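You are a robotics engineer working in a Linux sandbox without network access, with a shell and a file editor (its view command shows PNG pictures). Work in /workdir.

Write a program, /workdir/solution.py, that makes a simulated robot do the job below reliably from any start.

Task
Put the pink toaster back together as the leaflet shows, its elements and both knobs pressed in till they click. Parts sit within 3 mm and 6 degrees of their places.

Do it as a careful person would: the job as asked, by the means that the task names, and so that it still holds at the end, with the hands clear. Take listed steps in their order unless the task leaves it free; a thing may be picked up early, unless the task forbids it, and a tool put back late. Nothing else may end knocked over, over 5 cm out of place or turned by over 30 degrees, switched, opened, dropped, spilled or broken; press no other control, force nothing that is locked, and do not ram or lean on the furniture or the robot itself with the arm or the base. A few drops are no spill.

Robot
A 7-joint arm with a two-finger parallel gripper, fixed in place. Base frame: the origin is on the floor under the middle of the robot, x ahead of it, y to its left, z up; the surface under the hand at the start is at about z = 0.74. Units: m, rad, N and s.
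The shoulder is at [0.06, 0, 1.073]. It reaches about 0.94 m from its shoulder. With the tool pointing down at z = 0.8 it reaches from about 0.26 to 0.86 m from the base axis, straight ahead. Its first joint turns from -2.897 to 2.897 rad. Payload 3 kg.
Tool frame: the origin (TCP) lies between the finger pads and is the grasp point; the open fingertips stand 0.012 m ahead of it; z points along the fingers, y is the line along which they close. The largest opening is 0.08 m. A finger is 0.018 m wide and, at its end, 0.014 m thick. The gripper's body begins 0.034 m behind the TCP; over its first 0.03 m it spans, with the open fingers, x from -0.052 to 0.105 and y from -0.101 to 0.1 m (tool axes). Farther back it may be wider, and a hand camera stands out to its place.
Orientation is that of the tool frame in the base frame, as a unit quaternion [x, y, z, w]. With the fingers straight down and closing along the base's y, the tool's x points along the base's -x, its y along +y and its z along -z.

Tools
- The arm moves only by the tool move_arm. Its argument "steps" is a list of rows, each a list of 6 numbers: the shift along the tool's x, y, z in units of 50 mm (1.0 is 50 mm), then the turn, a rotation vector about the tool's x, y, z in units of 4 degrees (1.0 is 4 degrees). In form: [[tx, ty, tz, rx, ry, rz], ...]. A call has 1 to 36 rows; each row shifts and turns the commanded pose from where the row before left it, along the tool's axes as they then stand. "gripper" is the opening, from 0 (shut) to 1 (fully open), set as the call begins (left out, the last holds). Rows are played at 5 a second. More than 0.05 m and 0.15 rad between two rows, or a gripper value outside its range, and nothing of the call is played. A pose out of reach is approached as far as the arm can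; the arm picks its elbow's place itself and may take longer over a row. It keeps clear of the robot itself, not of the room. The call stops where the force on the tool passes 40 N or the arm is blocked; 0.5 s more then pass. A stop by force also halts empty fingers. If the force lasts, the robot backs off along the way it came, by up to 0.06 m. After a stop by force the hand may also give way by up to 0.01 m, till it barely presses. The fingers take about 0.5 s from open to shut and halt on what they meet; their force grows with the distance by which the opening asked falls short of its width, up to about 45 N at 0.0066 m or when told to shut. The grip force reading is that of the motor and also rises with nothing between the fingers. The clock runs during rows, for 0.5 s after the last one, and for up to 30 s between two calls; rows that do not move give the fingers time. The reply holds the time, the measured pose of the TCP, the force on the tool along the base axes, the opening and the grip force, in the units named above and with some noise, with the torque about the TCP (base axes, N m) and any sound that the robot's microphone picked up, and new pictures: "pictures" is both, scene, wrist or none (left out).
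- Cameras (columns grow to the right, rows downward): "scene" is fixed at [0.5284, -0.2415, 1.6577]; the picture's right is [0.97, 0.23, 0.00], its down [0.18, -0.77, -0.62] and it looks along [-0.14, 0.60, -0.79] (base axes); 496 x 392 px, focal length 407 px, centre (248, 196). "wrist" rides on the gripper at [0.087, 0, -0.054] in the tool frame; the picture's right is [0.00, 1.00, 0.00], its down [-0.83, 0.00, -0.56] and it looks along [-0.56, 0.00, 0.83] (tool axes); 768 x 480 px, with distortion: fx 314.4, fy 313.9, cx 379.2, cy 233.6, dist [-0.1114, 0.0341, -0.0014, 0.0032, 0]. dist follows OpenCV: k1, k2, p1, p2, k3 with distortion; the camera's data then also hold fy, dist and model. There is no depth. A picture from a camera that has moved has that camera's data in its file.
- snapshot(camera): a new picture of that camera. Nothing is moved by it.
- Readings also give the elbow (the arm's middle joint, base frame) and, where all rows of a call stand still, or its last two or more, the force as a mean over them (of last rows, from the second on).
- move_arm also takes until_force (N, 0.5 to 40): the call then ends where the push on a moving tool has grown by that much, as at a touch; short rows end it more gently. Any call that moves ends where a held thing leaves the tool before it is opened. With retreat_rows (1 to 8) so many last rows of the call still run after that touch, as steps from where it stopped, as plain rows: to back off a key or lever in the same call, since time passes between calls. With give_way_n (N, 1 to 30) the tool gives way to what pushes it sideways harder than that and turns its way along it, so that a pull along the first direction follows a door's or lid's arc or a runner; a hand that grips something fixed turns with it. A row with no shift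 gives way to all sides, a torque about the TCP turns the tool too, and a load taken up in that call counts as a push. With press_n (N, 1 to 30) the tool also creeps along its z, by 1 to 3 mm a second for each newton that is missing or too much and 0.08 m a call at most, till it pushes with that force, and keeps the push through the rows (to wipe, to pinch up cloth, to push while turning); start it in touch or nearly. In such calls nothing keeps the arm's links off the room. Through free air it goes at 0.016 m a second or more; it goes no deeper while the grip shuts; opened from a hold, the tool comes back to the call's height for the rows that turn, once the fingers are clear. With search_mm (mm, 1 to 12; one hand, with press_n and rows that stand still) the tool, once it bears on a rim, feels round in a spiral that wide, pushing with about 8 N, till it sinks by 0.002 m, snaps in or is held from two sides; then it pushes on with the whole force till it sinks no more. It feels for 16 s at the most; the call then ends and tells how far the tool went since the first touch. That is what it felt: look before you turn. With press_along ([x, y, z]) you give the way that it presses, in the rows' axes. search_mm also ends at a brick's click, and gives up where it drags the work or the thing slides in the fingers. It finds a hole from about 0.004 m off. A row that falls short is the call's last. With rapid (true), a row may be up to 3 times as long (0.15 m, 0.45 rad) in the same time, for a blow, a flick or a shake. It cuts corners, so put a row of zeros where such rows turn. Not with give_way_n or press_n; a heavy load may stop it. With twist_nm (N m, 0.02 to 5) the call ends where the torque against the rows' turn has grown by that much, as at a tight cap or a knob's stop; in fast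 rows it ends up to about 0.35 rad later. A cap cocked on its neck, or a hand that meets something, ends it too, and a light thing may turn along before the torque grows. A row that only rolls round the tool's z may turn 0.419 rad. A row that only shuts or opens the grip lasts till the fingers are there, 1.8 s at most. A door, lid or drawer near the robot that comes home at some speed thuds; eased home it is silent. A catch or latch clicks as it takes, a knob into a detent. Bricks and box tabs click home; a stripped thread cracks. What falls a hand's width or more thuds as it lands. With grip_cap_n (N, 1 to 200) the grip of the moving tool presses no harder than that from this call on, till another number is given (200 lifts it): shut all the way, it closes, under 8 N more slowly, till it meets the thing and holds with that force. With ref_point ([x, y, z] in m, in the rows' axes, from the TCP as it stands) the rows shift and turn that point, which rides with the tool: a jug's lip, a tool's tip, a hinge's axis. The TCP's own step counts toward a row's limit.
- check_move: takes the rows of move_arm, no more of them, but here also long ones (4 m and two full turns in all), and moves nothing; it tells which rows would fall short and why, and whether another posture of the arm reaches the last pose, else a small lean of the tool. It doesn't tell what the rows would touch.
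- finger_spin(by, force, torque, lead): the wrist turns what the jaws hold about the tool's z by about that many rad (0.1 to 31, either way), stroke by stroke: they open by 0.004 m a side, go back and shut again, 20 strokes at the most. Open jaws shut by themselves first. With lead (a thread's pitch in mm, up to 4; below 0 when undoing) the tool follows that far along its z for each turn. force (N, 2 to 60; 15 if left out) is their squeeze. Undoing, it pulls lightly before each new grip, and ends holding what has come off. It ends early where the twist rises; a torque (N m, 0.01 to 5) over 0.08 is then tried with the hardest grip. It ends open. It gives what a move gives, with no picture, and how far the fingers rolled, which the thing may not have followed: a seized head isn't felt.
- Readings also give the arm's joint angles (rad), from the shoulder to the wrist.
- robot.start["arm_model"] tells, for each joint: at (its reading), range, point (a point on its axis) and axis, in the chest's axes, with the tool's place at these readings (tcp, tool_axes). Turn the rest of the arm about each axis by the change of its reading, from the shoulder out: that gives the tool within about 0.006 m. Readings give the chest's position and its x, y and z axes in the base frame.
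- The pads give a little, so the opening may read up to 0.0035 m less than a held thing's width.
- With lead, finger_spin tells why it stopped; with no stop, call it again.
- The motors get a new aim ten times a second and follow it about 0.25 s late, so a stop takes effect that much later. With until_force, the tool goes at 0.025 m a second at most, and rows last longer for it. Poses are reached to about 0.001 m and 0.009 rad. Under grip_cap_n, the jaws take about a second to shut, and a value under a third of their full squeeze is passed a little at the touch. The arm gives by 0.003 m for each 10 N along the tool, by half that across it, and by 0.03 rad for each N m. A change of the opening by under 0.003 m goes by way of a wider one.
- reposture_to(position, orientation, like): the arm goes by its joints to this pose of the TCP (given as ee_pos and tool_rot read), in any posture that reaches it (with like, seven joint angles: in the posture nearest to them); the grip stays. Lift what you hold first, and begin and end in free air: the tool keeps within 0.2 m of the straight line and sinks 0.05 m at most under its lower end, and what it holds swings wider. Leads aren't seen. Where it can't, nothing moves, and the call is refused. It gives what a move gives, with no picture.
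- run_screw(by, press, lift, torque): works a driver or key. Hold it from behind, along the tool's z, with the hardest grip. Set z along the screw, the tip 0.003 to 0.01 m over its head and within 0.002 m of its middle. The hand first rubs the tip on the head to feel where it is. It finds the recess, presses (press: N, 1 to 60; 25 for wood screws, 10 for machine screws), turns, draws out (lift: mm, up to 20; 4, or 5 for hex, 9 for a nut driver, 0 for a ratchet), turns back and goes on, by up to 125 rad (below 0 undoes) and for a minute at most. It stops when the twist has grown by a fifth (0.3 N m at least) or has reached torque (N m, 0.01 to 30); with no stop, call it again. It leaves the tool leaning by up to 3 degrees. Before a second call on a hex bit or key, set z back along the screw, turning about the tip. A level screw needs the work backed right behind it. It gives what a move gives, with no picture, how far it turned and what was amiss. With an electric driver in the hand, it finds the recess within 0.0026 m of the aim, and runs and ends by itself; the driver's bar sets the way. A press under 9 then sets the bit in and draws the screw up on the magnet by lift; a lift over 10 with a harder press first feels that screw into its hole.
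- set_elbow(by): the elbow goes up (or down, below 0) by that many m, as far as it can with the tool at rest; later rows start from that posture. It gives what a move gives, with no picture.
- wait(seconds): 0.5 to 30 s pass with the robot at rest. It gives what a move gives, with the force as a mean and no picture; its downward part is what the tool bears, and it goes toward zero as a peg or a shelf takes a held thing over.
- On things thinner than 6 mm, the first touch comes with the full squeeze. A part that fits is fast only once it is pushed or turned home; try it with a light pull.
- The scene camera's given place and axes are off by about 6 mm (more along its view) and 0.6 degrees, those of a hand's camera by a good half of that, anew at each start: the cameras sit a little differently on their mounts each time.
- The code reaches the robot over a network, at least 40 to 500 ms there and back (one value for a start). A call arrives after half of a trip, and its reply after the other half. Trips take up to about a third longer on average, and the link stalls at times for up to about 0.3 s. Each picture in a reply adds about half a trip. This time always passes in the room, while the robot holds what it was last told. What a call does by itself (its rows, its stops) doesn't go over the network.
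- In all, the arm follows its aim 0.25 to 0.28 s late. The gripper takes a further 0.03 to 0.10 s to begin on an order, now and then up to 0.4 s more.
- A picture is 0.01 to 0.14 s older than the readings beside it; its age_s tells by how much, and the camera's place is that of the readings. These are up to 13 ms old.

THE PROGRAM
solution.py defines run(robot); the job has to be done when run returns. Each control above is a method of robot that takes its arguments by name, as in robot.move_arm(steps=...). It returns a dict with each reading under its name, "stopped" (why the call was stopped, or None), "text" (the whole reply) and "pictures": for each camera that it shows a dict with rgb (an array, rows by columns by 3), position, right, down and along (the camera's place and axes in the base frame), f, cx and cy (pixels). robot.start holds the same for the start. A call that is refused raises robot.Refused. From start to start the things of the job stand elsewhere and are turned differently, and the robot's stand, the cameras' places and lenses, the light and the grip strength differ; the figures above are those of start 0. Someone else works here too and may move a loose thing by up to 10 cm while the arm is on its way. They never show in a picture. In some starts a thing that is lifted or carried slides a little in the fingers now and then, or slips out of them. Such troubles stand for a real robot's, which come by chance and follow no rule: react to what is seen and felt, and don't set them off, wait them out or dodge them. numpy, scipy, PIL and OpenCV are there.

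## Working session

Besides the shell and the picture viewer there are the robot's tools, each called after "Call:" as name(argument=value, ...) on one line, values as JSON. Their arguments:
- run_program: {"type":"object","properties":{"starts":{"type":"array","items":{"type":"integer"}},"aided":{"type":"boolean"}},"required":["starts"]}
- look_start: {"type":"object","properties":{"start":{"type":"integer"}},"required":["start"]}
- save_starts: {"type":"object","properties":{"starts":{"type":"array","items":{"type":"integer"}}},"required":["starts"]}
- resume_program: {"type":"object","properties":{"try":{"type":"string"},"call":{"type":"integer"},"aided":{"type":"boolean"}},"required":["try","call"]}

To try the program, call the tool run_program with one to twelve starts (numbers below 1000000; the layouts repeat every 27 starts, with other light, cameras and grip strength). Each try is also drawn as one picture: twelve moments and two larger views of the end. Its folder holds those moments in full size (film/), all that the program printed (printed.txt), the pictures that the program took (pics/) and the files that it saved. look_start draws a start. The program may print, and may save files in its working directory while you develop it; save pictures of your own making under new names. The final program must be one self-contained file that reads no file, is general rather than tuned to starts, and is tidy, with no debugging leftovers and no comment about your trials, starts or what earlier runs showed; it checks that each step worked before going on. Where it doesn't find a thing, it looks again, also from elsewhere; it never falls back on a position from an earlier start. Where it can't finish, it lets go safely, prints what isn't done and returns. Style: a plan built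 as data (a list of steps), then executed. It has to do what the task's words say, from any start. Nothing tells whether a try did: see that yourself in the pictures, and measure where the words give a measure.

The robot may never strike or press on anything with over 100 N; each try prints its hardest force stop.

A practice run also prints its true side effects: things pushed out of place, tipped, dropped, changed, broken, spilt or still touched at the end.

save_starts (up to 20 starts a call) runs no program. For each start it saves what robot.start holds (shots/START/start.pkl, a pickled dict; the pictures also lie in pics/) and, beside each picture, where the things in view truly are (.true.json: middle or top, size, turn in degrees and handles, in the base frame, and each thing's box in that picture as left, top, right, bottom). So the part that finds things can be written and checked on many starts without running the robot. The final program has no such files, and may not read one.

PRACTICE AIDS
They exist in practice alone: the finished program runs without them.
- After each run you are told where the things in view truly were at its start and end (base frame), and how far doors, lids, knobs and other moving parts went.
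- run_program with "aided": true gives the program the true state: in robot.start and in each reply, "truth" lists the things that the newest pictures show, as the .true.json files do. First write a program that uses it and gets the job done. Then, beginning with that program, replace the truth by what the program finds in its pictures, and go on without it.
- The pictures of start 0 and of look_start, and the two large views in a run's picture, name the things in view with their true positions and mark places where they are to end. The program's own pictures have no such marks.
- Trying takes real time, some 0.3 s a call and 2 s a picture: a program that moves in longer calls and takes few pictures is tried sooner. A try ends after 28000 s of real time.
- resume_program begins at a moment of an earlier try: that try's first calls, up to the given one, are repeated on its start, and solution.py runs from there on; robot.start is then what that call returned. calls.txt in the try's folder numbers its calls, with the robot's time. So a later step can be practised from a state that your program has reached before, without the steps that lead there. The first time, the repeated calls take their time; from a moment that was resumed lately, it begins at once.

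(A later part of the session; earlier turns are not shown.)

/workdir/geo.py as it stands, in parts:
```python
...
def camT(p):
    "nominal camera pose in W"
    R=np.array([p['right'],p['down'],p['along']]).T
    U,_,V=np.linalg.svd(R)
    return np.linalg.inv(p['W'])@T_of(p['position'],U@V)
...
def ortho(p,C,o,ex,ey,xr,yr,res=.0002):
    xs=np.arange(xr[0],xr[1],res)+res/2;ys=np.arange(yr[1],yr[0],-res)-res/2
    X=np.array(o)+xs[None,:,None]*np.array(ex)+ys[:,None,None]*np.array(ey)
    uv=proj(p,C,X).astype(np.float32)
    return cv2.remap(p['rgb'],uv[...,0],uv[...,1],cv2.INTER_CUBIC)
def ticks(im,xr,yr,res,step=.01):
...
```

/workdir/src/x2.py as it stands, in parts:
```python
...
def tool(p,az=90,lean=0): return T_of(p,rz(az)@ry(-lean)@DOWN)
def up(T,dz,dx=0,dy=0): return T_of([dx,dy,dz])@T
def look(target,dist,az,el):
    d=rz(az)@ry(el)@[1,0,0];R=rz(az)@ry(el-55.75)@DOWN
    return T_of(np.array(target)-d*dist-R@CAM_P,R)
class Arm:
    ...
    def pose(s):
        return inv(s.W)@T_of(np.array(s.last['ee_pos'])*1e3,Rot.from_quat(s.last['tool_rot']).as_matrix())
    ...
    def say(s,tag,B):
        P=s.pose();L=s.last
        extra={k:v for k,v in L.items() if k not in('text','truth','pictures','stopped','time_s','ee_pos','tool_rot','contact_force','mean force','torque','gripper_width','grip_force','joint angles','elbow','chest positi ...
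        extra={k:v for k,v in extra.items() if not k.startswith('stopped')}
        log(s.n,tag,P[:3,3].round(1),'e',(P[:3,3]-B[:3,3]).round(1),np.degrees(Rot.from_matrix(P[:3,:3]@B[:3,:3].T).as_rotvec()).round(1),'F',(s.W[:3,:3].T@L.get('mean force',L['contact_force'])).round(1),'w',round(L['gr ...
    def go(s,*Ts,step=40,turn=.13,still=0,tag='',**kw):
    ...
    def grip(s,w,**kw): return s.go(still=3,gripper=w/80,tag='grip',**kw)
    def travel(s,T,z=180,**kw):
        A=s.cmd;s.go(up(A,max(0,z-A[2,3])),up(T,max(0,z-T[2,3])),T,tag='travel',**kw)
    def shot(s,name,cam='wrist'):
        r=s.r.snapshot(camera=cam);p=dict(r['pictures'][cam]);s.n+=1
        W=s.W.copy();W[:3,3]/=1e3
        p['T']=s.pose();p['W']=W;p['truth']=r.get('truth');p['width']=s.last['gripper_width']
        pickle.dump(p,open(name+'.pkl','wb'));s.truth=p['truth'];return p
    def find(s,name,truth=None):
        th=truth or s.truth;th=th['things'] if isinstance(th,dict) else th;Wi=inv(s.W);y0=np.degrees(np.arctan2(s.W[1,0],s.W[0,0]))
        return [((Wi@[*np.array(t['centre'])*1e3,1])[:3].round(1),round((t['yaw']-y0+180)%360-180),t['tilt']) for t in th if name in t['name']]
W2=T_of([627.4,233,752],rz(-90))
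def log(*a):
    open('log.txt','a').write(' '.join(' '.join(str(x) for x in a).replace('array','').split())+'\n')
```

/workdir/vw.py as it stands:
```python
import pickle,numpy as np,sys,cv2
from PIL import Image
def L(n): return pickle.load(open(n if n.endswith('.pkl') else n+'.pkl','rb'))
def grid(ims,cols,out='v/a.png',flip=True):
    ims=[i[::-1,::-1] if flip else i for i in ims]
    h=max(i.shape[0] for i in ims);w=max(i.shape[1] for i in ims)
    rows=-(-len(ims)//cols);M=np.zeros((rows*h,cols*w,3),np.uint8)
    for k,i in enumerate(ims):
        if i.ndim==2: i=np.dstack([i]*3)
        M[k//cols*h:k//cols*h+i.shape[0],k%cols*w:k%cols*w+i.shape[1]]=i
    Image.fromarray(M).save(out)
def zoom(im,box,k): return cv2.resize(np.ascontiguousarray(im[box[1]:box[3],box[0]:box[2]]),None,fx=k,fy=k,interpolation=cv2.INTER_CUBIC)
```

```bash
cd /workdir
cat > src/e5.py <<'E'
def settle(a,T,tol=.6):
    for i in range(4):
        e=T[:3,3]-a.pose()[:3,3]
        if i and np.hypot(*e[:2])<tol: break
        a.go(T if i==0 else up(a.cmd,0,*(e[:2]*.7)),step=10,still=1,tag='settle')
def insert(a,S,depth,press=12,search=2.5):
    "S seat pose, depth below the entry"
    settle(a,up(S,depth+3))
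    for i in range(3):
        a.go(up(a.cmd,S[2,3]-2-a.cmd[2,3]),step=2 if depth<15 else 4,until_force=6,tag='insert')
        h=a.pose()[2,3]-S[2,3]
        if h<2: break
        if h>depth-3: a.go(still=10,press_n=press,search_mm=search,tag='search')
        else: break
def run(robot):
    a=Arm(robot,W2);sc=robot.start['pictures']['scene']
    c=(inv(W2)@[*sc['position']*1e3,1])[:3];d=W2[:3,:3].T@sc['along'];log(c,d)
    p=c+d*430;p[2]-=30;az=np.degrees(np.arctan2(d[1],d[0]));log(p,az)
    a.travel(tool(p,az-90+0),gripper=0,still=2);a.shot('h0','scene');a.go(tool(p,az),gripper=1,still=2);a.shot('h1','scene')
    for k,(p,y) in enumerate((((-30,-182.4),21),((-158,-13.4),-21))):
        az,lean=(90,0) if k==0 else (180,5)
        G=tool([*p,29],az,lean)
        a.travel(up(G,60),gripper=.45,still=2)
        a.go(G,step=15,still=1);a.grip(0,grip_cap_n=20);a.go(up(G,50),still=1)
        P=tool([101.5,y,116+29],az,lean)
        a.travel(up(P,5),z=170,still=2);insert(a,up(P,-52),52);a.grip(26);a.go(up(P,20))
    G=tool([353.3,-151.8-15,27])
    a.travel(up(G,60),gripper=.5,still=2)
    a.go(G,step=15,still=1);a.grip(0,grip_cap_n=200);a.go(up(G,50),still=1)
    P=tool([101.5,-15,116+19])
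    a.travel(up(P,5),z=160,still=2);insert(a,up(P,-46),46);a.grip(32);a.go(up(P,20));a.shot('ca_e');log(a.find('carr'),a.find('spring'))
    for k,(x,y) in enumerate(((343,21),(413,-21))):
        o=12*np.sign(y)
        G=tool([x+o,-12.4,76])
        a.travel(up(G,60),gripper=.14,still=2);settle(a,up(G,18))
        a.go(G,step=5,still=1,until_force=6);a.grip(0);a.go(up(G,15),step=4);a.go(up(G,110),still=1);a.shot(f'gu{k}b');log(a.find('guard'))
        P=tool([15.6,y+o,30+76],180)
        a.travel(up(P,60),z=210,still=2);insert(a,P,8);a.shot(f'gu{k}d');log(a.find('guard'));a.grip(8);a.go(up(P,40),step=8);a.shot(f'gu{k}e');log(a.find('guard'))
    for k,(x,y) in enumerate(((190,0),(233,42),(276,-42))):
        G=tool([x,-12.4,95])
        a.travel(up(G,50),z=170,gripper=.28,still=2)
        a.go(G,step=15,still=1);a.grip(0);a.go(up(G,20),step=4);a.go(up(G,130),still=1);a.shot(f'el{k}b')
        P=tool([11.7,y,30+95],180)
        a.travel(up(P,90),z=230,still=2);settle(a,up(P,85));a.go(up(P,14),step=5,until_force=6,tag='lower');a.shot(f'el{k}c');log(a.find('elem'))
        insert(a,P,8,press=20)
        a.go(up(a.cmd,-8),step=1,until_force=20,tag='press');a.go(up(a.cmd,3),gripper=.15,still=2);a.go(up(P,40),step=8);a.shot(f'el{k}e');log(a.find('elem'),a.find('guard'))
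    G=tool([-312+30,5.8,127],180,20)
    a.travel(up(G,50),z=190,gripper=.32,still=2)
    a.go(G,step=10,still=1,until_force=6);a.grip(0);a.go(up(G,20),step=10,still=2);a.go(up(G,150),still=2)
    P=tool([23.5+30,0,127+30],180,20)
    a.travel(up(P,110),z=275,still=2);a.shot('sh_c');log(a.find('shell'))
    a.go(up(P,14),step=5,until_force=6,tag='lower');insert(a,P,8);a.shot('sh_e');log(a.find('shell'))
    a.grip(24);a.go(up(a.cmd,40),step=10);a.shot('sh_f');log(a.find('shell'),a.find('carr'))
    for n,v in (('f1',((150,0,80),190,150,45)),('f2',((-100,-20,40),220,50,50)),('f3',((20,-80,20),200,90,35))):
        a.travel(look(*v),z=220,still=2);a.shot(n)
E
cat src/x2.py src/e5.py > solution.py; python3 -c "
exec(open('src/x2.py').read())
for v in ((150,0,80),190,150,45),((-100,-20,40),220,50,50),((20,-80,20),200,90,35): print(look(*v)[:3,3])"
```

```text
[183.60594768 -19.40240294 177.52555808]
[-131.77997075  -57.87389432  163.51783886]
[  20.         -143.34192956  115.04130625]
```

Call:
run_program(starts=[2], aided=true)

```text
start 2: the program ran to its end; ended at 311 s after 147 calls; force stops 2, the hardest at 40 N; side effects: none; picture: runs/008_start2/film.png
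truly, at the start (base frame, m): copper spring middle [0.614, 0.391, 0.767], turned 87.0 degrees; copper spring middle [0.445, 0.263, 0.767], turned 38.0 degrees; bread carriage middle [0.475, -0.082, 0.773], turned -90.0 degrees; wire guard middle [0.615, -0.11, 0.79], turned 0.0 degrees; wire guard middle [0.615, -0.18, 0.79], turned 0.0 degrees; pink toaster shell middle [0.633, 0.545, 0.817], turned -90.0 degrees; crumb tray middle [0.495, 0.567, 0.762], turned 0.0 degrees; heating element middle [0.615, 0.043, 0.801], turned 0.0 degrees; heating element middle [0.615, 0.0, 0.801], turned 0.0 degrees; heating element middle [0.615, -0.043, 0.801], turned 0.0 degrees; red lever knob middle [0.429, 0.358, 0.762], turned -172.0 degrees; cream dial middle [0.499, 0.082, 0.761], turned 74.0 degrees; toaster parts board middle [0.562, 0.225, 0.754], turned -90.0 degrees; toaster base middle [0.62, 0.233, 0.81], turned -90.0 degrees; toaster leaflet middle [0.815, -0.085, 0.873], turned -90.0 degrees
truly, at the end (base frame, m): bread carriage middle [0.476, -0.082, 0.773], turned -89.0 degrees; pink toaster shell middle [0.626, 0.209, 0.847], turned -90.0 degrees; crumb tray middle [0.495, 0.567, 0.762], turned 0.0 degrees; heating element middle [0.627, 0.222, 0.832], turned 90.0 degrees; heating element middle [0.669, 0.222, 0.832], turned 90.0 degrees; red lever knob middle [0.429, 0.358, 0.762], turned -172.0 degrees; cream dial middle [0.499, 0.082, 0.761], turned 74.0 degrees; toaster parts board middle [0.562, 0.225, 0.754], turned -90.0 degrees; toaster base middle [0.62, 0.232, 0.81], turned -90.0 degrees; toaster leaflet middle [0.815, -0.085, 0.873], turned -90.0 degrees
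```

```bash
cd /workdir; D=$(ls -d runs/*|tail -1); echo $D; cut -c1-330 $D/log.txt | grep -v -E "^[0-9]+ (travel|\[|grip|settle).* w [0-9.]+$" | sed 's/the commanded pose is now the measured one//; s/the tool went since the first touch/went/; s/stopped in //; s/\. ,/,/g'
```

```text
runs/008_start2
[ 705.7 -484.9 790.9] [-0.5805 0.3771 -0.7217]
[ 456.085 -322.747 450.569] 146.99174692561573
12 insert [101.7 21.1 115.4] e [-0.2 0. 24.4] [ 0.2 0.1 -0.1] F [-0.4 1.5 -0.6] w 13.8 row 11: TOUCH
22 insert [101. -22. 91.3] e [-0.8 -0.3 0.3] [-0.1 0.1 0. ] F [ 0. 1.1 -0.4] w 14.7
29 travel [ 265. -112.3 159.6] e [163.5 -97.3 19.6] [-0.3 0.1 -0.1] F [-3.7 3.5 -1.7] w 0.0 row 8: the held thing left the tool; 
33 insert [101.4 -15.5 128.3] e [ 1.2 -0.7 41.3] [-0. -0. -0.] F [-0.1 0.7 0. ] w 0.0 row 5: the force on the tool passed its limit at 40 N (the readings are from after the stop); 
[(([ 315, -151.4, 21. ]), 1, 0)] [(([101, -21.4, 53. ]), 171, 0), (([101, 20.6, 53. ]), 113, 0)]
[(([343, -13.4, 151. ]), 90, 1), (([413, -12.4, 38. ]), 90, 0)]
48 insert [ 15.1 32.8 113.8] e [-0.3 0.1 9.8] [-0.1 0. -0. ] F [-0.2 -0.3 -0.3] w 2.2 row 5: TOUCH
49 search [ 15.4 35.5 105.9] e [ 0.3 2.7 -7.9] [-0.6 0. 0.1] F [ 0.1 -0.8 7.2] w 2.2 row 10: it sank and bears again, or is held from two sides;  {'went': [0.0028, 0.0003, -0.0078]}
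50 insert [ 15.2 35.6 105.8] e [-0.2 0.1 1.8] [0. 0. 0.] F [ 0.3 -1.1 4.1] w 2.2
[(([15, 22.6, 68. ]), -180, 2), (([413, -12.4, 38. ]), 90, 0)]
[(([15, 20.6, 68. ]), -180, 0), (([413, -12.4, 38. ]), 90, 0)]
[(([15, 20.6, 68. ]), -180, 0), (([413, -13.4, 148. ]), 90, 0)]
65 insert [ 15.3 -31.8 113.2] e [-0.2 0.6 9.2] [ 0. 0. -0.1] F [-0. -0.7 0.7] w 2.7 row 4: TOUCH
66 search [ 13.7 -33.5 105.1] e [-1.6 -1.7 -8.1] [-0.1 -0.1 -0. ] F [ 0.4 -0.8 7.3] w 2.7 row 10: it sank and bears again, or is held from two sides;  {'went': [-0.0016, 0.0018, -0.0081]}
67 insert [ 13.6 -33.4 105.1] e [-0.1 0.1 1.1] [0. 0. 0.] F [-0.5 -0.9 2.6] w 2.7
[(([15, 20.6, 68. ]), -180, 0), (([ 15, -21.4, 68. ]), -180, 0)]
[(([15, 20.6, 68. ]), -180, 0), (([ 15, -21.4, 68. ]), -180, 0)]
80 lower [ 11. 0.7 138.9] e [-0.7 0.7 -0.1] [-0. -0.2 0.2] F [-0.4 0.7 -1.3] w 2.2
[(([11, 0.6, 94. ]), -180, 0), (([231, -12.4, 49. ]), 90, 7), (([274, -12.4, 49. ]), 90, 7)]
84 insert [ 11. -0.5 124.7] e [-1. -0.3 1.7] [-0.2 0.1 0.1] F [-2.8 -2.4 -0.9] w 2.2 row 7: TOUCH {'heard': 'snap'}
85 press [ 11. -0.4 124.7] e [0. 0.1 8. ] [0.3 0. 0. ] F [-1.4 -6.2 15.6] w 2.2
86 [ 14.2 0. 118.5] e [ 3.2 0.5 -1.2] [ 0.2 0. -0.1] F [ 1.2 -1.4 5.3] w 16.2 row 2: the force on the tool passed its limit at 40 N (the readings are from after the stop); 
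[(([11, -0.4, 80. ]), -180, 0), (([230, -12.4, 49. ]), 90, 8), (([273, -12.4, 49. ]), 90, 8)] [(([15, 20.6, 68. ]), -180, 0), (([ 15, -21.4, 68. ]), -180, 0)]
98 lower [ 11.6 41.7 139.1] e [-0.1 -0.3 0.1] [-0.2 -0.3 -0.3] F [ 1.4 -0.2 -0.7] w 2.2
[(([11, -0.4, 80. ]), -180, 0), (([12, 41.6, 92. ]), -180, 1), (([273, -12.4, 49. ]), 90, 8)]
101 insert [ 11.5 41.5 126.8] e [-0.2 -0.6 3.8] [-0.1 0.1 -0.1] F [-0.4 0.3 0. ] w 2.2 row 7: TOUCH {'heard': 'snap'}
102 press [ 11.5 41.6 126.8] e [0. 0.1 8. ] [ 0.2 -0.1 0.1] F [ 1.4 -3.7 13.5] w 2.2
[(([11, -0.4, 80. ]), -180, 0), (([11, 41.6, 80. ]), -180, 0), (([273, -12.4, 49. ]), 90, 8)] [(([15, 20.6, 68. ]), -180, 0), (([ 15, -21.4, 68. ]), -180, 0)]
117 lower [ 12.2 -42.2 140.8] e [ 0.5 -0.2 1.8] [ 0.1 -0.1 -0. ] F [-0.2 0.5 -1.3] w 2.2
[(([11, -0.4, 80. ]), -180, 0), (([11, 41.6, 80. ]), -180, 0), (([ 12, -42.4, 95. ]), -180, 0)]
122 insert [ 11.3 -42.3 125.5] e [-0.3 -0.6 2.5] [0.1 0.1 0. ] F [-0. -0.2 1.1] w 2.2 row 7: TOUCH {'heard': 'snap'}
123 press [ 11.3 -42.2 125.5] e [0. 0.1 8. ] [ 0.2 -0. 0. ] F [ 1.4 -9.5 17.5] w 2.2
[(([11, -0.4, 80. ]), -180, 0), (([11, 41.6, 80. ]), -180, 0), (([ 11, -42.4, 80. ]), -180, 0)] [(([15, 20.6, 68. ]), -180, 0), (([ 15, -21.4, 68. ]), -180, 0)]
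[(([ 27, 1.6, 204. ]), 0, 0)]
134 lower [ 52.9 0.7 170.2] e [-0.6 0.7 -0.8] [-0.1 0. 0.1] F [-0.6 0.7 -3.7] w 16.1
137 insert [ 53.4 -1. 156.5] e [-0.7 -0.6 1.5] [-0.1 -0. 0. ] F [-1.1 0. -3.1] w 16.1 row 7: TOUCH
[(([24, -1.4, 95. ]), 0, 0)]
[(([24, -1.4, 95. ]), 0, 0)] [(([ 315, -151.4, 21. ]), 1, 0)]
```

```bash
cd /workdir; grep -E "^(2[5-9]|3[0-2]) " runs/008_start2/log.txt | cut -c1-250
python3 - <<'E'
from geo import *
ims=[]
for n,(ex,xr) in (('h0',([1,0,0],(-.09,.15))),('h1',([0,1,0],(-.12,.12)))):
    p=L('runs/008_start2/'+n);C=camT(p);T=p['T'].copy();T[:3,3]/=1e3
    yr=(-.03,.24)
    ims.append(ticks(ortho(p,C,T[:3,3],T[:3,:3]@ex,-T[:3,2],xr,yr,.0004),xr,yr,.0004,.02))
grid(ims,2,flip=False)
grid([L('runs/008_start2/'+n)['rgb'] for n in ['f1','f2','f3','sh_c','el1b','el1c']],2,'v/b.png')
E
```

```text
25 travel [ 353.8 -167.2 87.9] e [ 0.5 -0.4 0.9] [-0.1 -0.1 0.2] F [ 0.1 0.8 -0.4] w 39.6
26 [ 354.4 -166.5 27. ] e [1.1 0.3 0. ] [-0.1 -0.1 0.3] F [-0.6 0.5 0. ] w 39.6
27 grip [ 354.5 -166.6 27. ] e [0.9 0.1 0. ] [ 0. -0.1 0.2] F [ 0.2 -0.1 0.3] w 19.8
28 [ 352.3 -166.6 75.8] e [-1. 0.2 -1.2] [-0.2 -0.1 0.2] F [ 0.3 0.3 -1.3] w 19.8
29 travel [ 265. -112.3 159.6] e [163.5 -97.3 19.6] [-0.3 0.1 -0.1] F [-3.7 3.5 -1.7] w 0.0 stopped in row 8: the held thing left the tool; the commanded pose is now the measured one
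30 settle [105.5 -15.9 137.1] e [ 4. -0.9 -0.9] [-0. -0.5 -0.5] F [ 0.5 0.6 -0.4] w 0.0
31 settle [103. -15.3 137.3] e [ 3.1 -0.7 -0.4] [-0. -0.3 -0.3] F [ 0.4 0.3 -1.4] w 0.0
32 settle [101.3 -15.3 137.4] e [ 1.5 -0.7 -0.2] [-0. -0.2 -0.2] F [-0.8 -0.3 0.1] w 0.0
```

View /workdir/v/a.png

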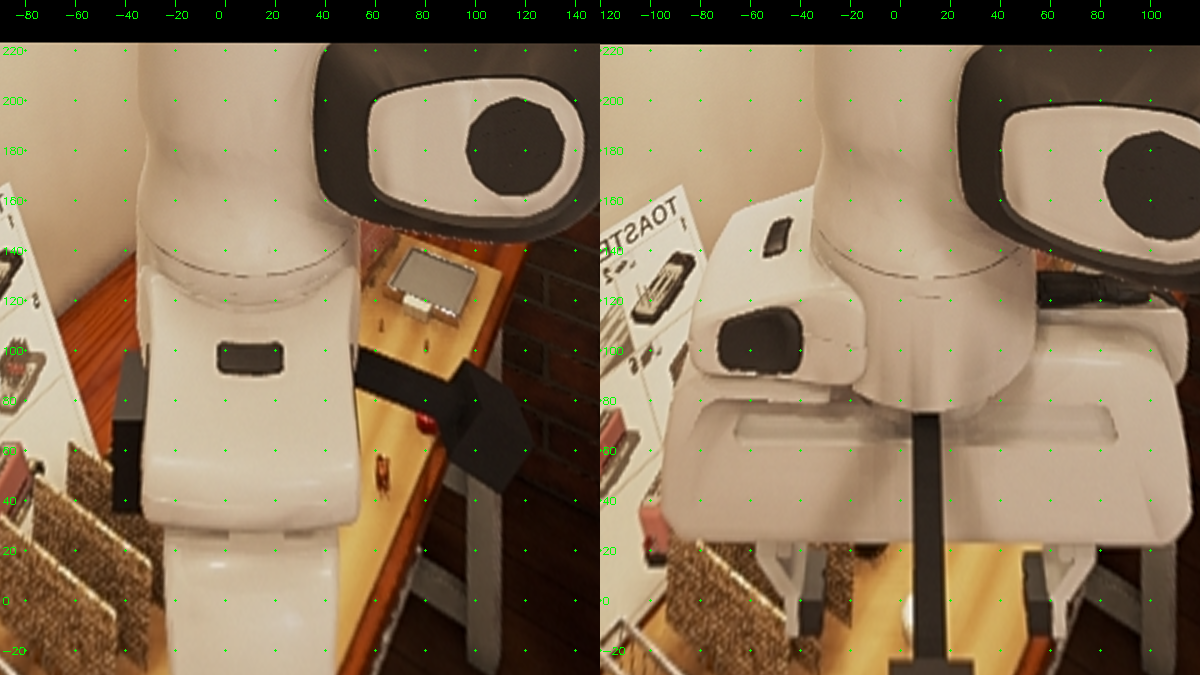

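View /workdir/v/b.png

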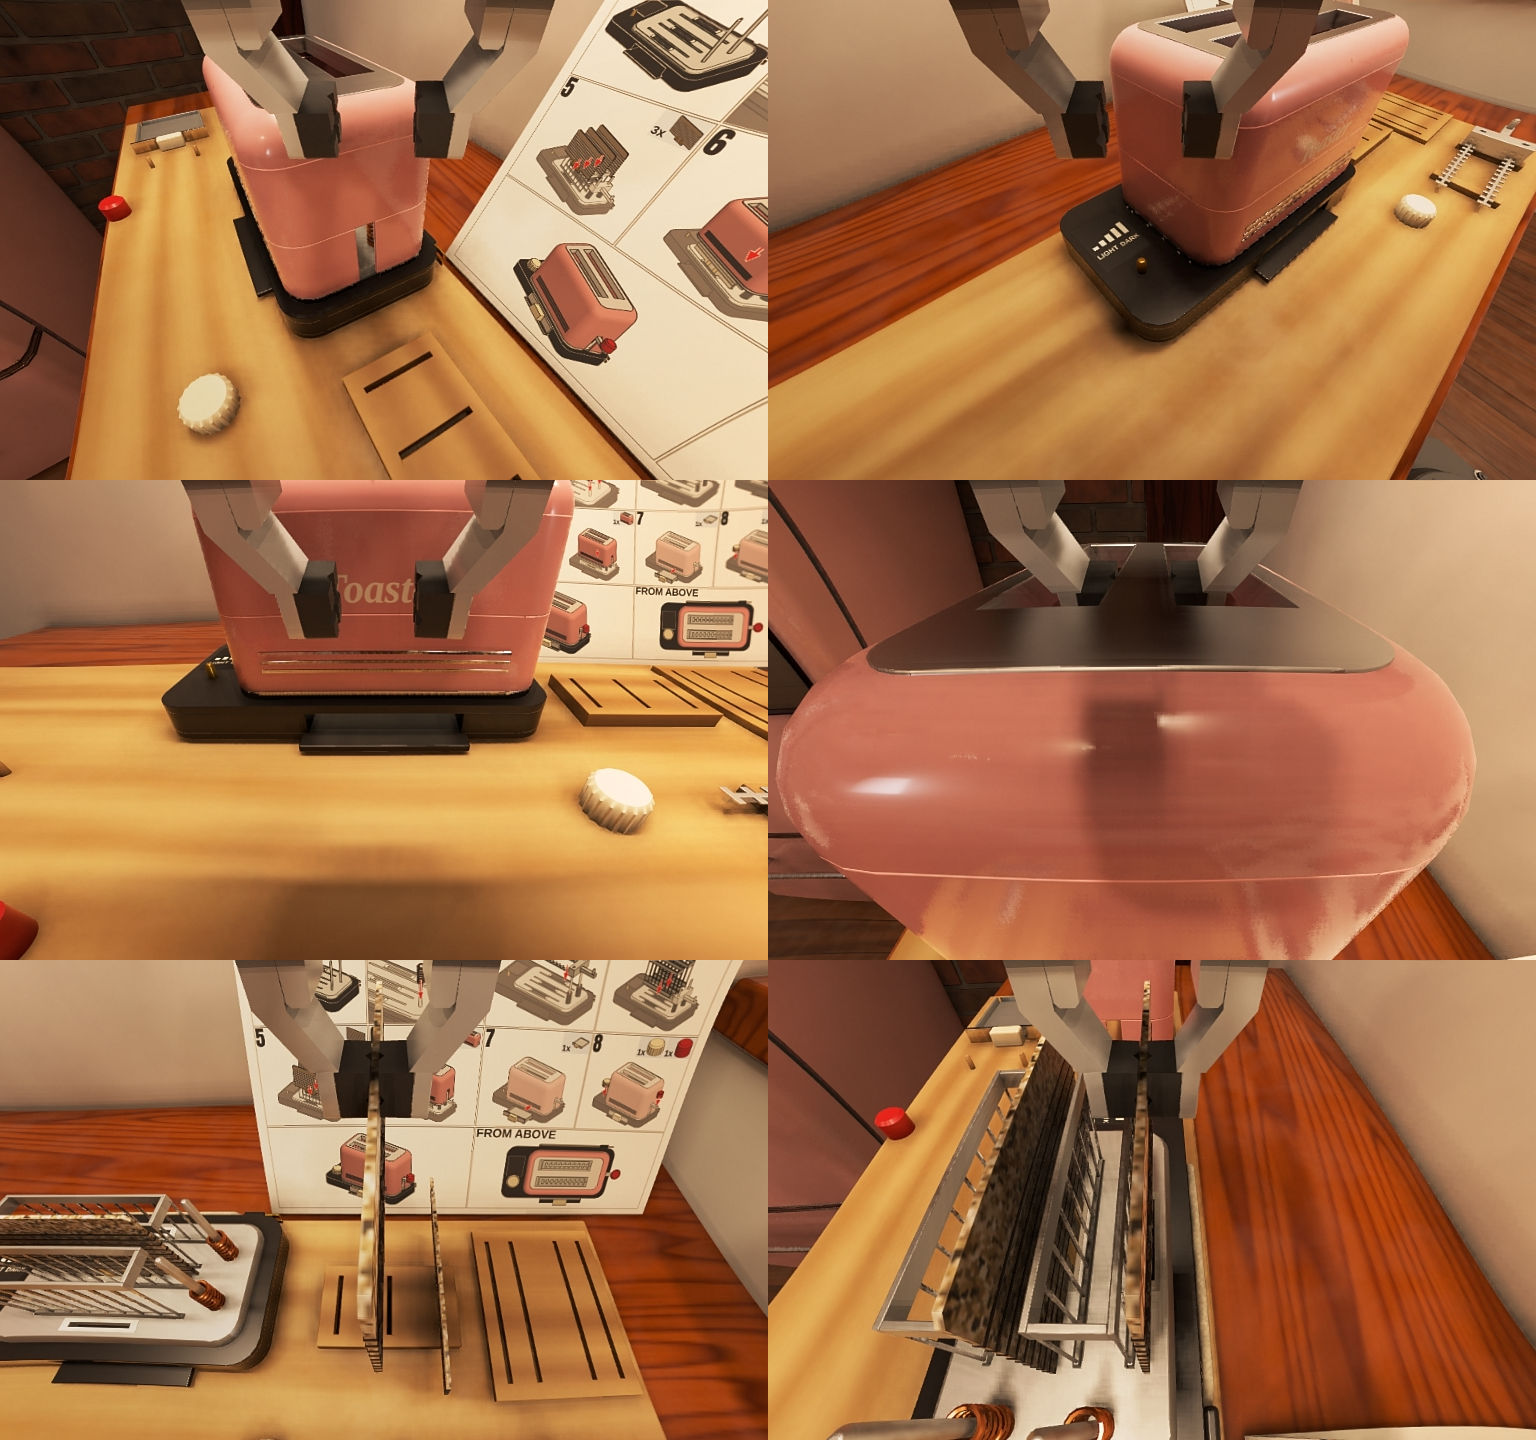

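```bash
cd /workdir
python3 - <<'E'
s=open('/workdir/src/e5.py').read()
head=s[:s.index('def run')]
open('/workdir/src/e6.py','w').write(head+'''
def run(robot):
    a=Arm(robot,W2)
    a.travel(tool([400,-300,400],237),gripper=0,still=2);a.shot('h0','scene');a.go(tool([400,-300,400],280),still=2);a.shot('h1','scene')
    a.go(tool([400,-300,400],237,-40),still=2);a.shot('h2','scene');a.go(tool([400,-300,400],280,-45),still=2);a.shot('h3','scene');a.go(tool([300,-200,300],170),still=2)
    G=tool([353.3,-151.8-15,27])
    for k,(p,y) in enumerate((((-30,-182.4),21),((-158,-13.4),-21))):
        az,lean=(90,0) if k==0 else (180,5)
        G=tool([*p,29],az,lean)
        a.travel(up(G,60),gripper=.45,still=2)
        a.go(G,step=15,still=1);a.grip(0,grip_cap_n=20);a.go(up(G,50),still=1)
        P=tool([101.5,y,116+29],az,lean)
        a.travel(up(P,5),z=170,still=2);insert(a,up(P,-52),52);a.grip(26);a.go(up(P,20))
    G=tool([353.3,-151.8-15,27])
    a.travel(up(G,60),gripper=.5,still=2)
    a.go(G,step=15,still=1);a.grip(0,grip_cap_n=200);a.go(up(G,50),still=1)
    P=tool([101.5,-15,116+19])
    a.travel(up(P,5),z=160,still=2);insert(a,up(P,-46),46);a.grip(32);a.go(up(P,20));a.shot('ca_e');log(a.find('carr'),a.find('spring'))
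    G=tool([-312+30,5.8,127],180,20)
    a.travel(up(G,50),z=190,gripper=.32,still=2)
    a.go(G,step=10,still=1,until_force=6);a.grip(0);a.go(up(G,20),step=10,still=2);a.go(up(G,150),still=2)
    P=tool([23.5+30,0,127+30],180,20)
    a.travel(up(P,110),z=275,still=2)
    a.go(up(P,14),step=5,until_force=6,tag='lower');insert(a,P,8)
    a.grip(24);a.go(up(a.cmd,40),step=10);a.shot('sh_f');log(a.find('shell'),a.find('carr'))
    G=tool([-276,-132.2,16],180,20)
    a.travel(up(G,50),z=220,gripper=.6,still=2);a.shot('tr_a');a.go(G,step=10,still=1,until_force=6);a.grip(0);a.go(up(G,50),step=20,still=1);a.shot('tr_b');log(a.find('tray'))
    P=tool([23.4,-76,16+8.5],90,20)
    a.travel(up(P,0,0,-130),z=100,still=2);a.shot('tr_c');log(a.find('tray'));settle(a,up(P,0,0,-122))
    a.go(up(P,0,0,-25),step=5,until_force=6,tag='slide');a.shot('tr_d');log(a.find('tray'));a.grip(45);a.go(up(a.cmd,0,0,-40),step=10)
    Q=tool([23.4,-140,26],90,25);a.go(Q,gripper=0,still=3);a.go(up(Q,0,0,48),step=4,until_force=8,tag='push');a.go(Q);a.shot('tr_e');log(a.find('tray'))
    G=tool([-125,-198.4,17],180,20)
    a.travel(up(G,50),z=120,gripper=.55,still=2);a.shot('kn_a');a.go(G,step=10,still=1,until_force=6);a.grip(0);a.go(up(G,50),step=20,still=1);a.shot('kn_b');log(a.find('knob'),a.find('carr'))
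    P=tool([156.5,0,82+17],180,20)
    a.travel(up(P,30,30),z=200,still=2);a.shot('kn_c');a.go(up(P,30),step=3,until_force=6,tag='near');insert(a,P,12,press=20);a.shot('kn_d');log(a.find('knob'),a.find('carr'))
    a.go(up(a.cmd,-12),step=1,until_force=22,tag='press');a.go(a.pose(),still=1);a.grip(36);a.go(up(a.cmd,20,30),step=10);a.shot('kn_e');log(a.find('knob'),a.find('carr'))
    G=tool([151,-128.4,16],180,20)
    a.travel(up(G,50),z=140,gripper=.65,still=2);a.shot('di_a');a.go(G,step=10,still=1,until_force=6);a.grip(0);a.go(up(G,50),step=20,still=1);a.shot('di_b');log(a.find('dial'))
    P=tool([-110.6,-21.8,30+16],10,20)
    a.go(tool([0,-170,200],90,20),tool([-150,-22,200],10,20),up(P,30,-30),still=2);a.shot('di_c');a.go(up(P,30),step=3,until_force=6,tag='near');insert(a,P,11,press=20);a.shot('di_d');log(a.find('dial'))
    a.go(up(a.cmd,-12),step=1,until_force=22,tag='press');a.go(a.pose(),still=1);a.grip(44);a.go(up(a.cmd,20,-30),step=10);a.shot('di_e');log(a.find('dial'),a.find('shell'))
''')
E
cat src/x2.py src/e6.py > solution.py
```

```text
(no output)
```

Call:
run_program(starts=[2], aided=true)

```text
start 2: the program ran to its end; ended at 246 s after 114 calls; force stops 4, the hardest at 50 N; side effects: toaster shell is still touched; picture: runs/009_start2/film.png
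truly, at the start (base frame, m): copper spring middle [0.614, 0.391, 0.767], turned 87.0 degrees; copper spring middle [0.445, 0.263, 0.767], turned 38.0 degrees; bread carriage middle [0.475, -0.082, 0.773], turned -90.0 degrees; wire guard middle [0.615, -0.11, 0.79], turned 0.0 degrees; wire guard middle [0.615, -0.18, 0.79], turned 0.0 degrees; pink toaster shell middle [0.633, 0.545, 0.817], turned -90.0 degrees; crumb tray middle [0.495, 0.567, 0.762], turned 0.0 degrees; heating element middle [0.615, 0.043, 0.801], turned 0.0 degrees; heating element middle [0.615, 0.0, 0.801], turned 0.0 degrees; heating element middle [0.615, -0.043, 0.801], turned 0.0 degrees; red lever knob middle [0.429, 0.358, 0.762], turned -172.0 degrees; cream dial middle [0.499, 0.082, 0.761], turned 74.0 degrees; toaster parts board middle [0.562, 0.225, 0.754], turned -90.0 degrees; toaster base middle [0.62, 0.233, 0.81], turned -90.0 degrees; toaster leaflet middle [0.815, -0.085, 0.873], turned -90.0 degrees
truly, at the end (base frame, m): copper spring middle [0.607, 0.132, 0.805], turned 93.0 degrees; copper spring middle [0.649, 0.132, 0.805], turned 38.0 degrees; bread carriage middle [0.627, 0.17, 0.832], turned -90.0 degrees; wire guard middle [0.615, -0.11, 0.79], turned 0.0 degrees; wire guard middle [0.615, -0.18, 0.79], turned 0.0 degrees; pink toaster shell middle [0.639, 0.558, 0.817], turned -89.0 degrees; crumb tray middle [0.505, 0.595, 0.762], turned 0.0 degrees; heating element middle [0.616, 0.046, 0.801], turned 0.0 degrees; heating element middle [0.615, 0.003, 0.801], turned 0.0 degrees; heating element middle [0.615, -0.04, 0.801], turned 0.0 degrees; red lever knob middle [0.627, 0.079, 0.847], turned -172.0 degrees; cream dial middle [0.499, 0.082, 0.761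], turned 74.0 degrees; toaster base middle [0.62, 0.232, 0.81], turned -90.0 degrees; toaster parts board middle [0.562, 0.225, 0.754], turned -90.0 degrees
truly, parts that move: pink mailer front wall turns from 90 (shut) to 0 (open) degrees: -0.5 at the start, -0.5 to -0.5 on the way, -0.5 at the end; pink mailer left front ear turns from 90 (shut) to 0 (open) degrees: -0.1 at the start, -0.1 to -0.1 on the way, -0.1 at the end; pink mailer right front ear turns from 90 (shut) to 0 (open) degrees: 0.3 at the start, 0.3 to 0.3 on the way, 0.3 at the end
```

```bash
cd /workdir; D=$(ls -d runs/*|tail -1); echo $D; cut -c1-330 $D/log.txt | grep -v -E "^[0-9]+ (travel|\[|grip|settle).* w [0-9.]+$" | sed 's/the commanded pose is now the measured one//; s/the tool went since the first touch/went/; s/stopped in //; s/\. ,/,/g'; python3 - <<E
from vw import *
grid([zoom(L('$D/h%d'%i)['rgb'],(0,0,496,392),1.5) for i in range(4)],2,flip=False)
E
```

```text
runs/009_start2
18 insert [100.6 21.6 91.2] e [-0.6 0.2 0.2] [-0. 0.1 0. ] F [0.1 0.1 0. ] w 14.8
29 insert [101.9 -21.9 91.4] e [ 0.1 -0.6 0.4] [0.1 0. 0. ] F [ 0.6 0.6 -0.4] w 14.5
38 insert [101.5 -14.6 87.3] e [0. 0.4 0.3] [-0. 0. 0.] F [-1.2 -1.5 -0.5] w 19.6
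[(([63, -0.4, 80. ]), 0, 2)] [(([101, -20.4, 53. ]), -177, 0)]
46 [-280.8 5.9 279.3] e [1.2 0.1 2.3] [ 0.3 -0.2 0. ] F [0.3 0. 0.5] w 0.0 row 6: the held thing left the tool; 
48 lower [ 53.5 -0.1 170.7] e [ 0. -0.1 -0.3] [-0.1 0.1 -0.1] F [ 0.2 -1. 0.1] w 0.0
50 insert [ 52.9 0.1 155.5] e [-0.7 0.1 0.5] [-0.2 0.1 -0. ] F [-0.5 -1.4 -0.5] w 0.0
[(([-308, 9.6, 65. ]), -1, 0)] [(([63, -0.4, 80. ]), 0, 2)]
54 travel [-274.7 -132.3 101.4] e [ 1.3 -0.1 35.4] [ 0.3 -0.3 -0.1] F [ 0.8 -0. 0.2] w 48.3 row 15: the force on the tool passed its limit at 40 N (the readings are from after the stop); 
56 [-274.8 -132.1 101. ] e [ 1.2 0.1 85. ] [ 0.6 -0.3 -0.1] F [ 1.4 -1.8 3.2] w 48.3 row 1: TOUCH
58 [-275.1 -126.3 93. ] e [ 0.9 5.9 27. ] [ 6.2 -0.4 -1.4] F [-1.2 2.1 -1.2] w 0.0 row 3: the force on the tool passed its limit at 43 N (the readings are from after the stop); 
[(([-362, -122.4, 10. ]), 90, 0)]
[(([-362, -122.4, 10. ]), 90, 0)]
65 slide [ 23.5 -100.1 23.4] e [ 0.1 0.9 -1.1] [-0.5 0.1 0.1] F [-0.3 -0.1 0.2] w 0.0
[(([-362, -122.4, 10. ]), 90, 0)]
70 push [ 24. -92.4 26.4] e [ 0.6 -0.4 0.4] [-0.2 -0.2 0.1] F [0.3 0.2 1.4] w 0.0
[(([-362, -122.4, 10. ]), 90, 0)]
[(([-124, -199.4, 60. ]), -82, 0)] [(([63, -0.4, 80. ]), 0, 2)]
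81 near [156.6 -0.1 128. ] e [ 0.1 -0.1 -1. ] [-0. 0. -0.1] F [-0.1 0.5 -0.5] w 25.0
84 insert [155.6 0.2 98.6] e [-0.8 -0.2 1.6] [ 0.1 0.3 -0.1] F [-3.4 -0.6 1.2] w 25.0 {'heard': 'snap'}
[(([155, -0.4, 91. ]), -82, 1)] [(([63, -0.4, 82. ]), 0, 1)]
86 press [155.8 0. 97.6] e [-0.6 -0.4 12.6] [-0.2 0.2 -0. ] F [-1.4 -4.4 3.5] w 25.0 row 11: TOUCH
[(([154, -0.4, 95. ]), -82, 2)] [(([63, -0.4, 80. ]), 0, 2)]
93 [ 151.2 -129.7 68.4] e [ 0.2 -1.3 52.4] [ 1.2 -0.5 -0.1] F [-0. -3.2 3.8] w 52.0 row 1: TOUCH
[(([ 151, -128.4, 9. ]), 164, 0)]
97 [-143.9 -20.1 115.4] e [-3.3 1.7 39.4] [-0.8 0.7 0. ] F [-0.4 0. 0. ] w 0.0 row 29: the force on the tool passed its limit at 40 N (the readings are from after the stop); 
99 near [-142.6 -19.9 115.3] e [-32. 1.9 39.3] [-0.8 0.9 0.3] F [0.2 0.7 2.4] w 0.0 row 3: TOUCH
100 settle [-140.7 -20.5 103.8] e [-30.1 1.3 43.8] [-0.9 7.7 0.5] F [-1.3 -0.6 -1.9] w 0.0 row 6: the force on the tool passed its limit at 50 N (the readings are from after the stop); 
104 insert [-110.4 -21.5 104. ] e [ 1.3 0.4 60. ] [ 0.4 -0.1 -0. ] F [ 2. 0.2 -0.2] w 0.0 row 5: TOUCH
105 search [-102.8 -21.5 55.2] e [ 7.6 0. -48.8] [-0.2 8. 4.5] F [-0. -1.7 6. ] w 0.0 row 10: it sank and bears again, or is held from two sides;  {'went': [-0.0001, -0.0069, -0.0459]}
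106 insert [-102.4 -21.1 55.2] e [ 0.4 0.4 11.2] [-0.1 -0.1 0.1] F [0. 0.3 0.3] w 0.0 row 3: TOUCH
107 search [-97.5 -19.4 43.2] e [ 4.9 1.7 -12. ] [-1.9 0.8 0.8] F [ 0.5 -2. 8.1] w 0.0 row 10: it sank and bears again, or is held from two sides;  {'went': [0.0015, -0.0047, -0.012]}
108 insert [-97.3 -19.3 43.2] e [ 0.2 0.1 -0.8] [ 0.1 -0.1 -0.2] F [0. 0.5 0.9] w 0.0
[(([ 151, -128.4, 9. ]), 164, 0)]
110 press [-97.2 -19. 43.1] e [ 0.2 0.4 11.3] [-0.2 -0. 0. ] F [ 0.5 -0.8 2.5] w 0.1 row 12: TOUCH
[(([ 151, -128.4, 9. ]), 164, 0)] [(([-325, 11.6, 65. ]), 1, 0)]
```

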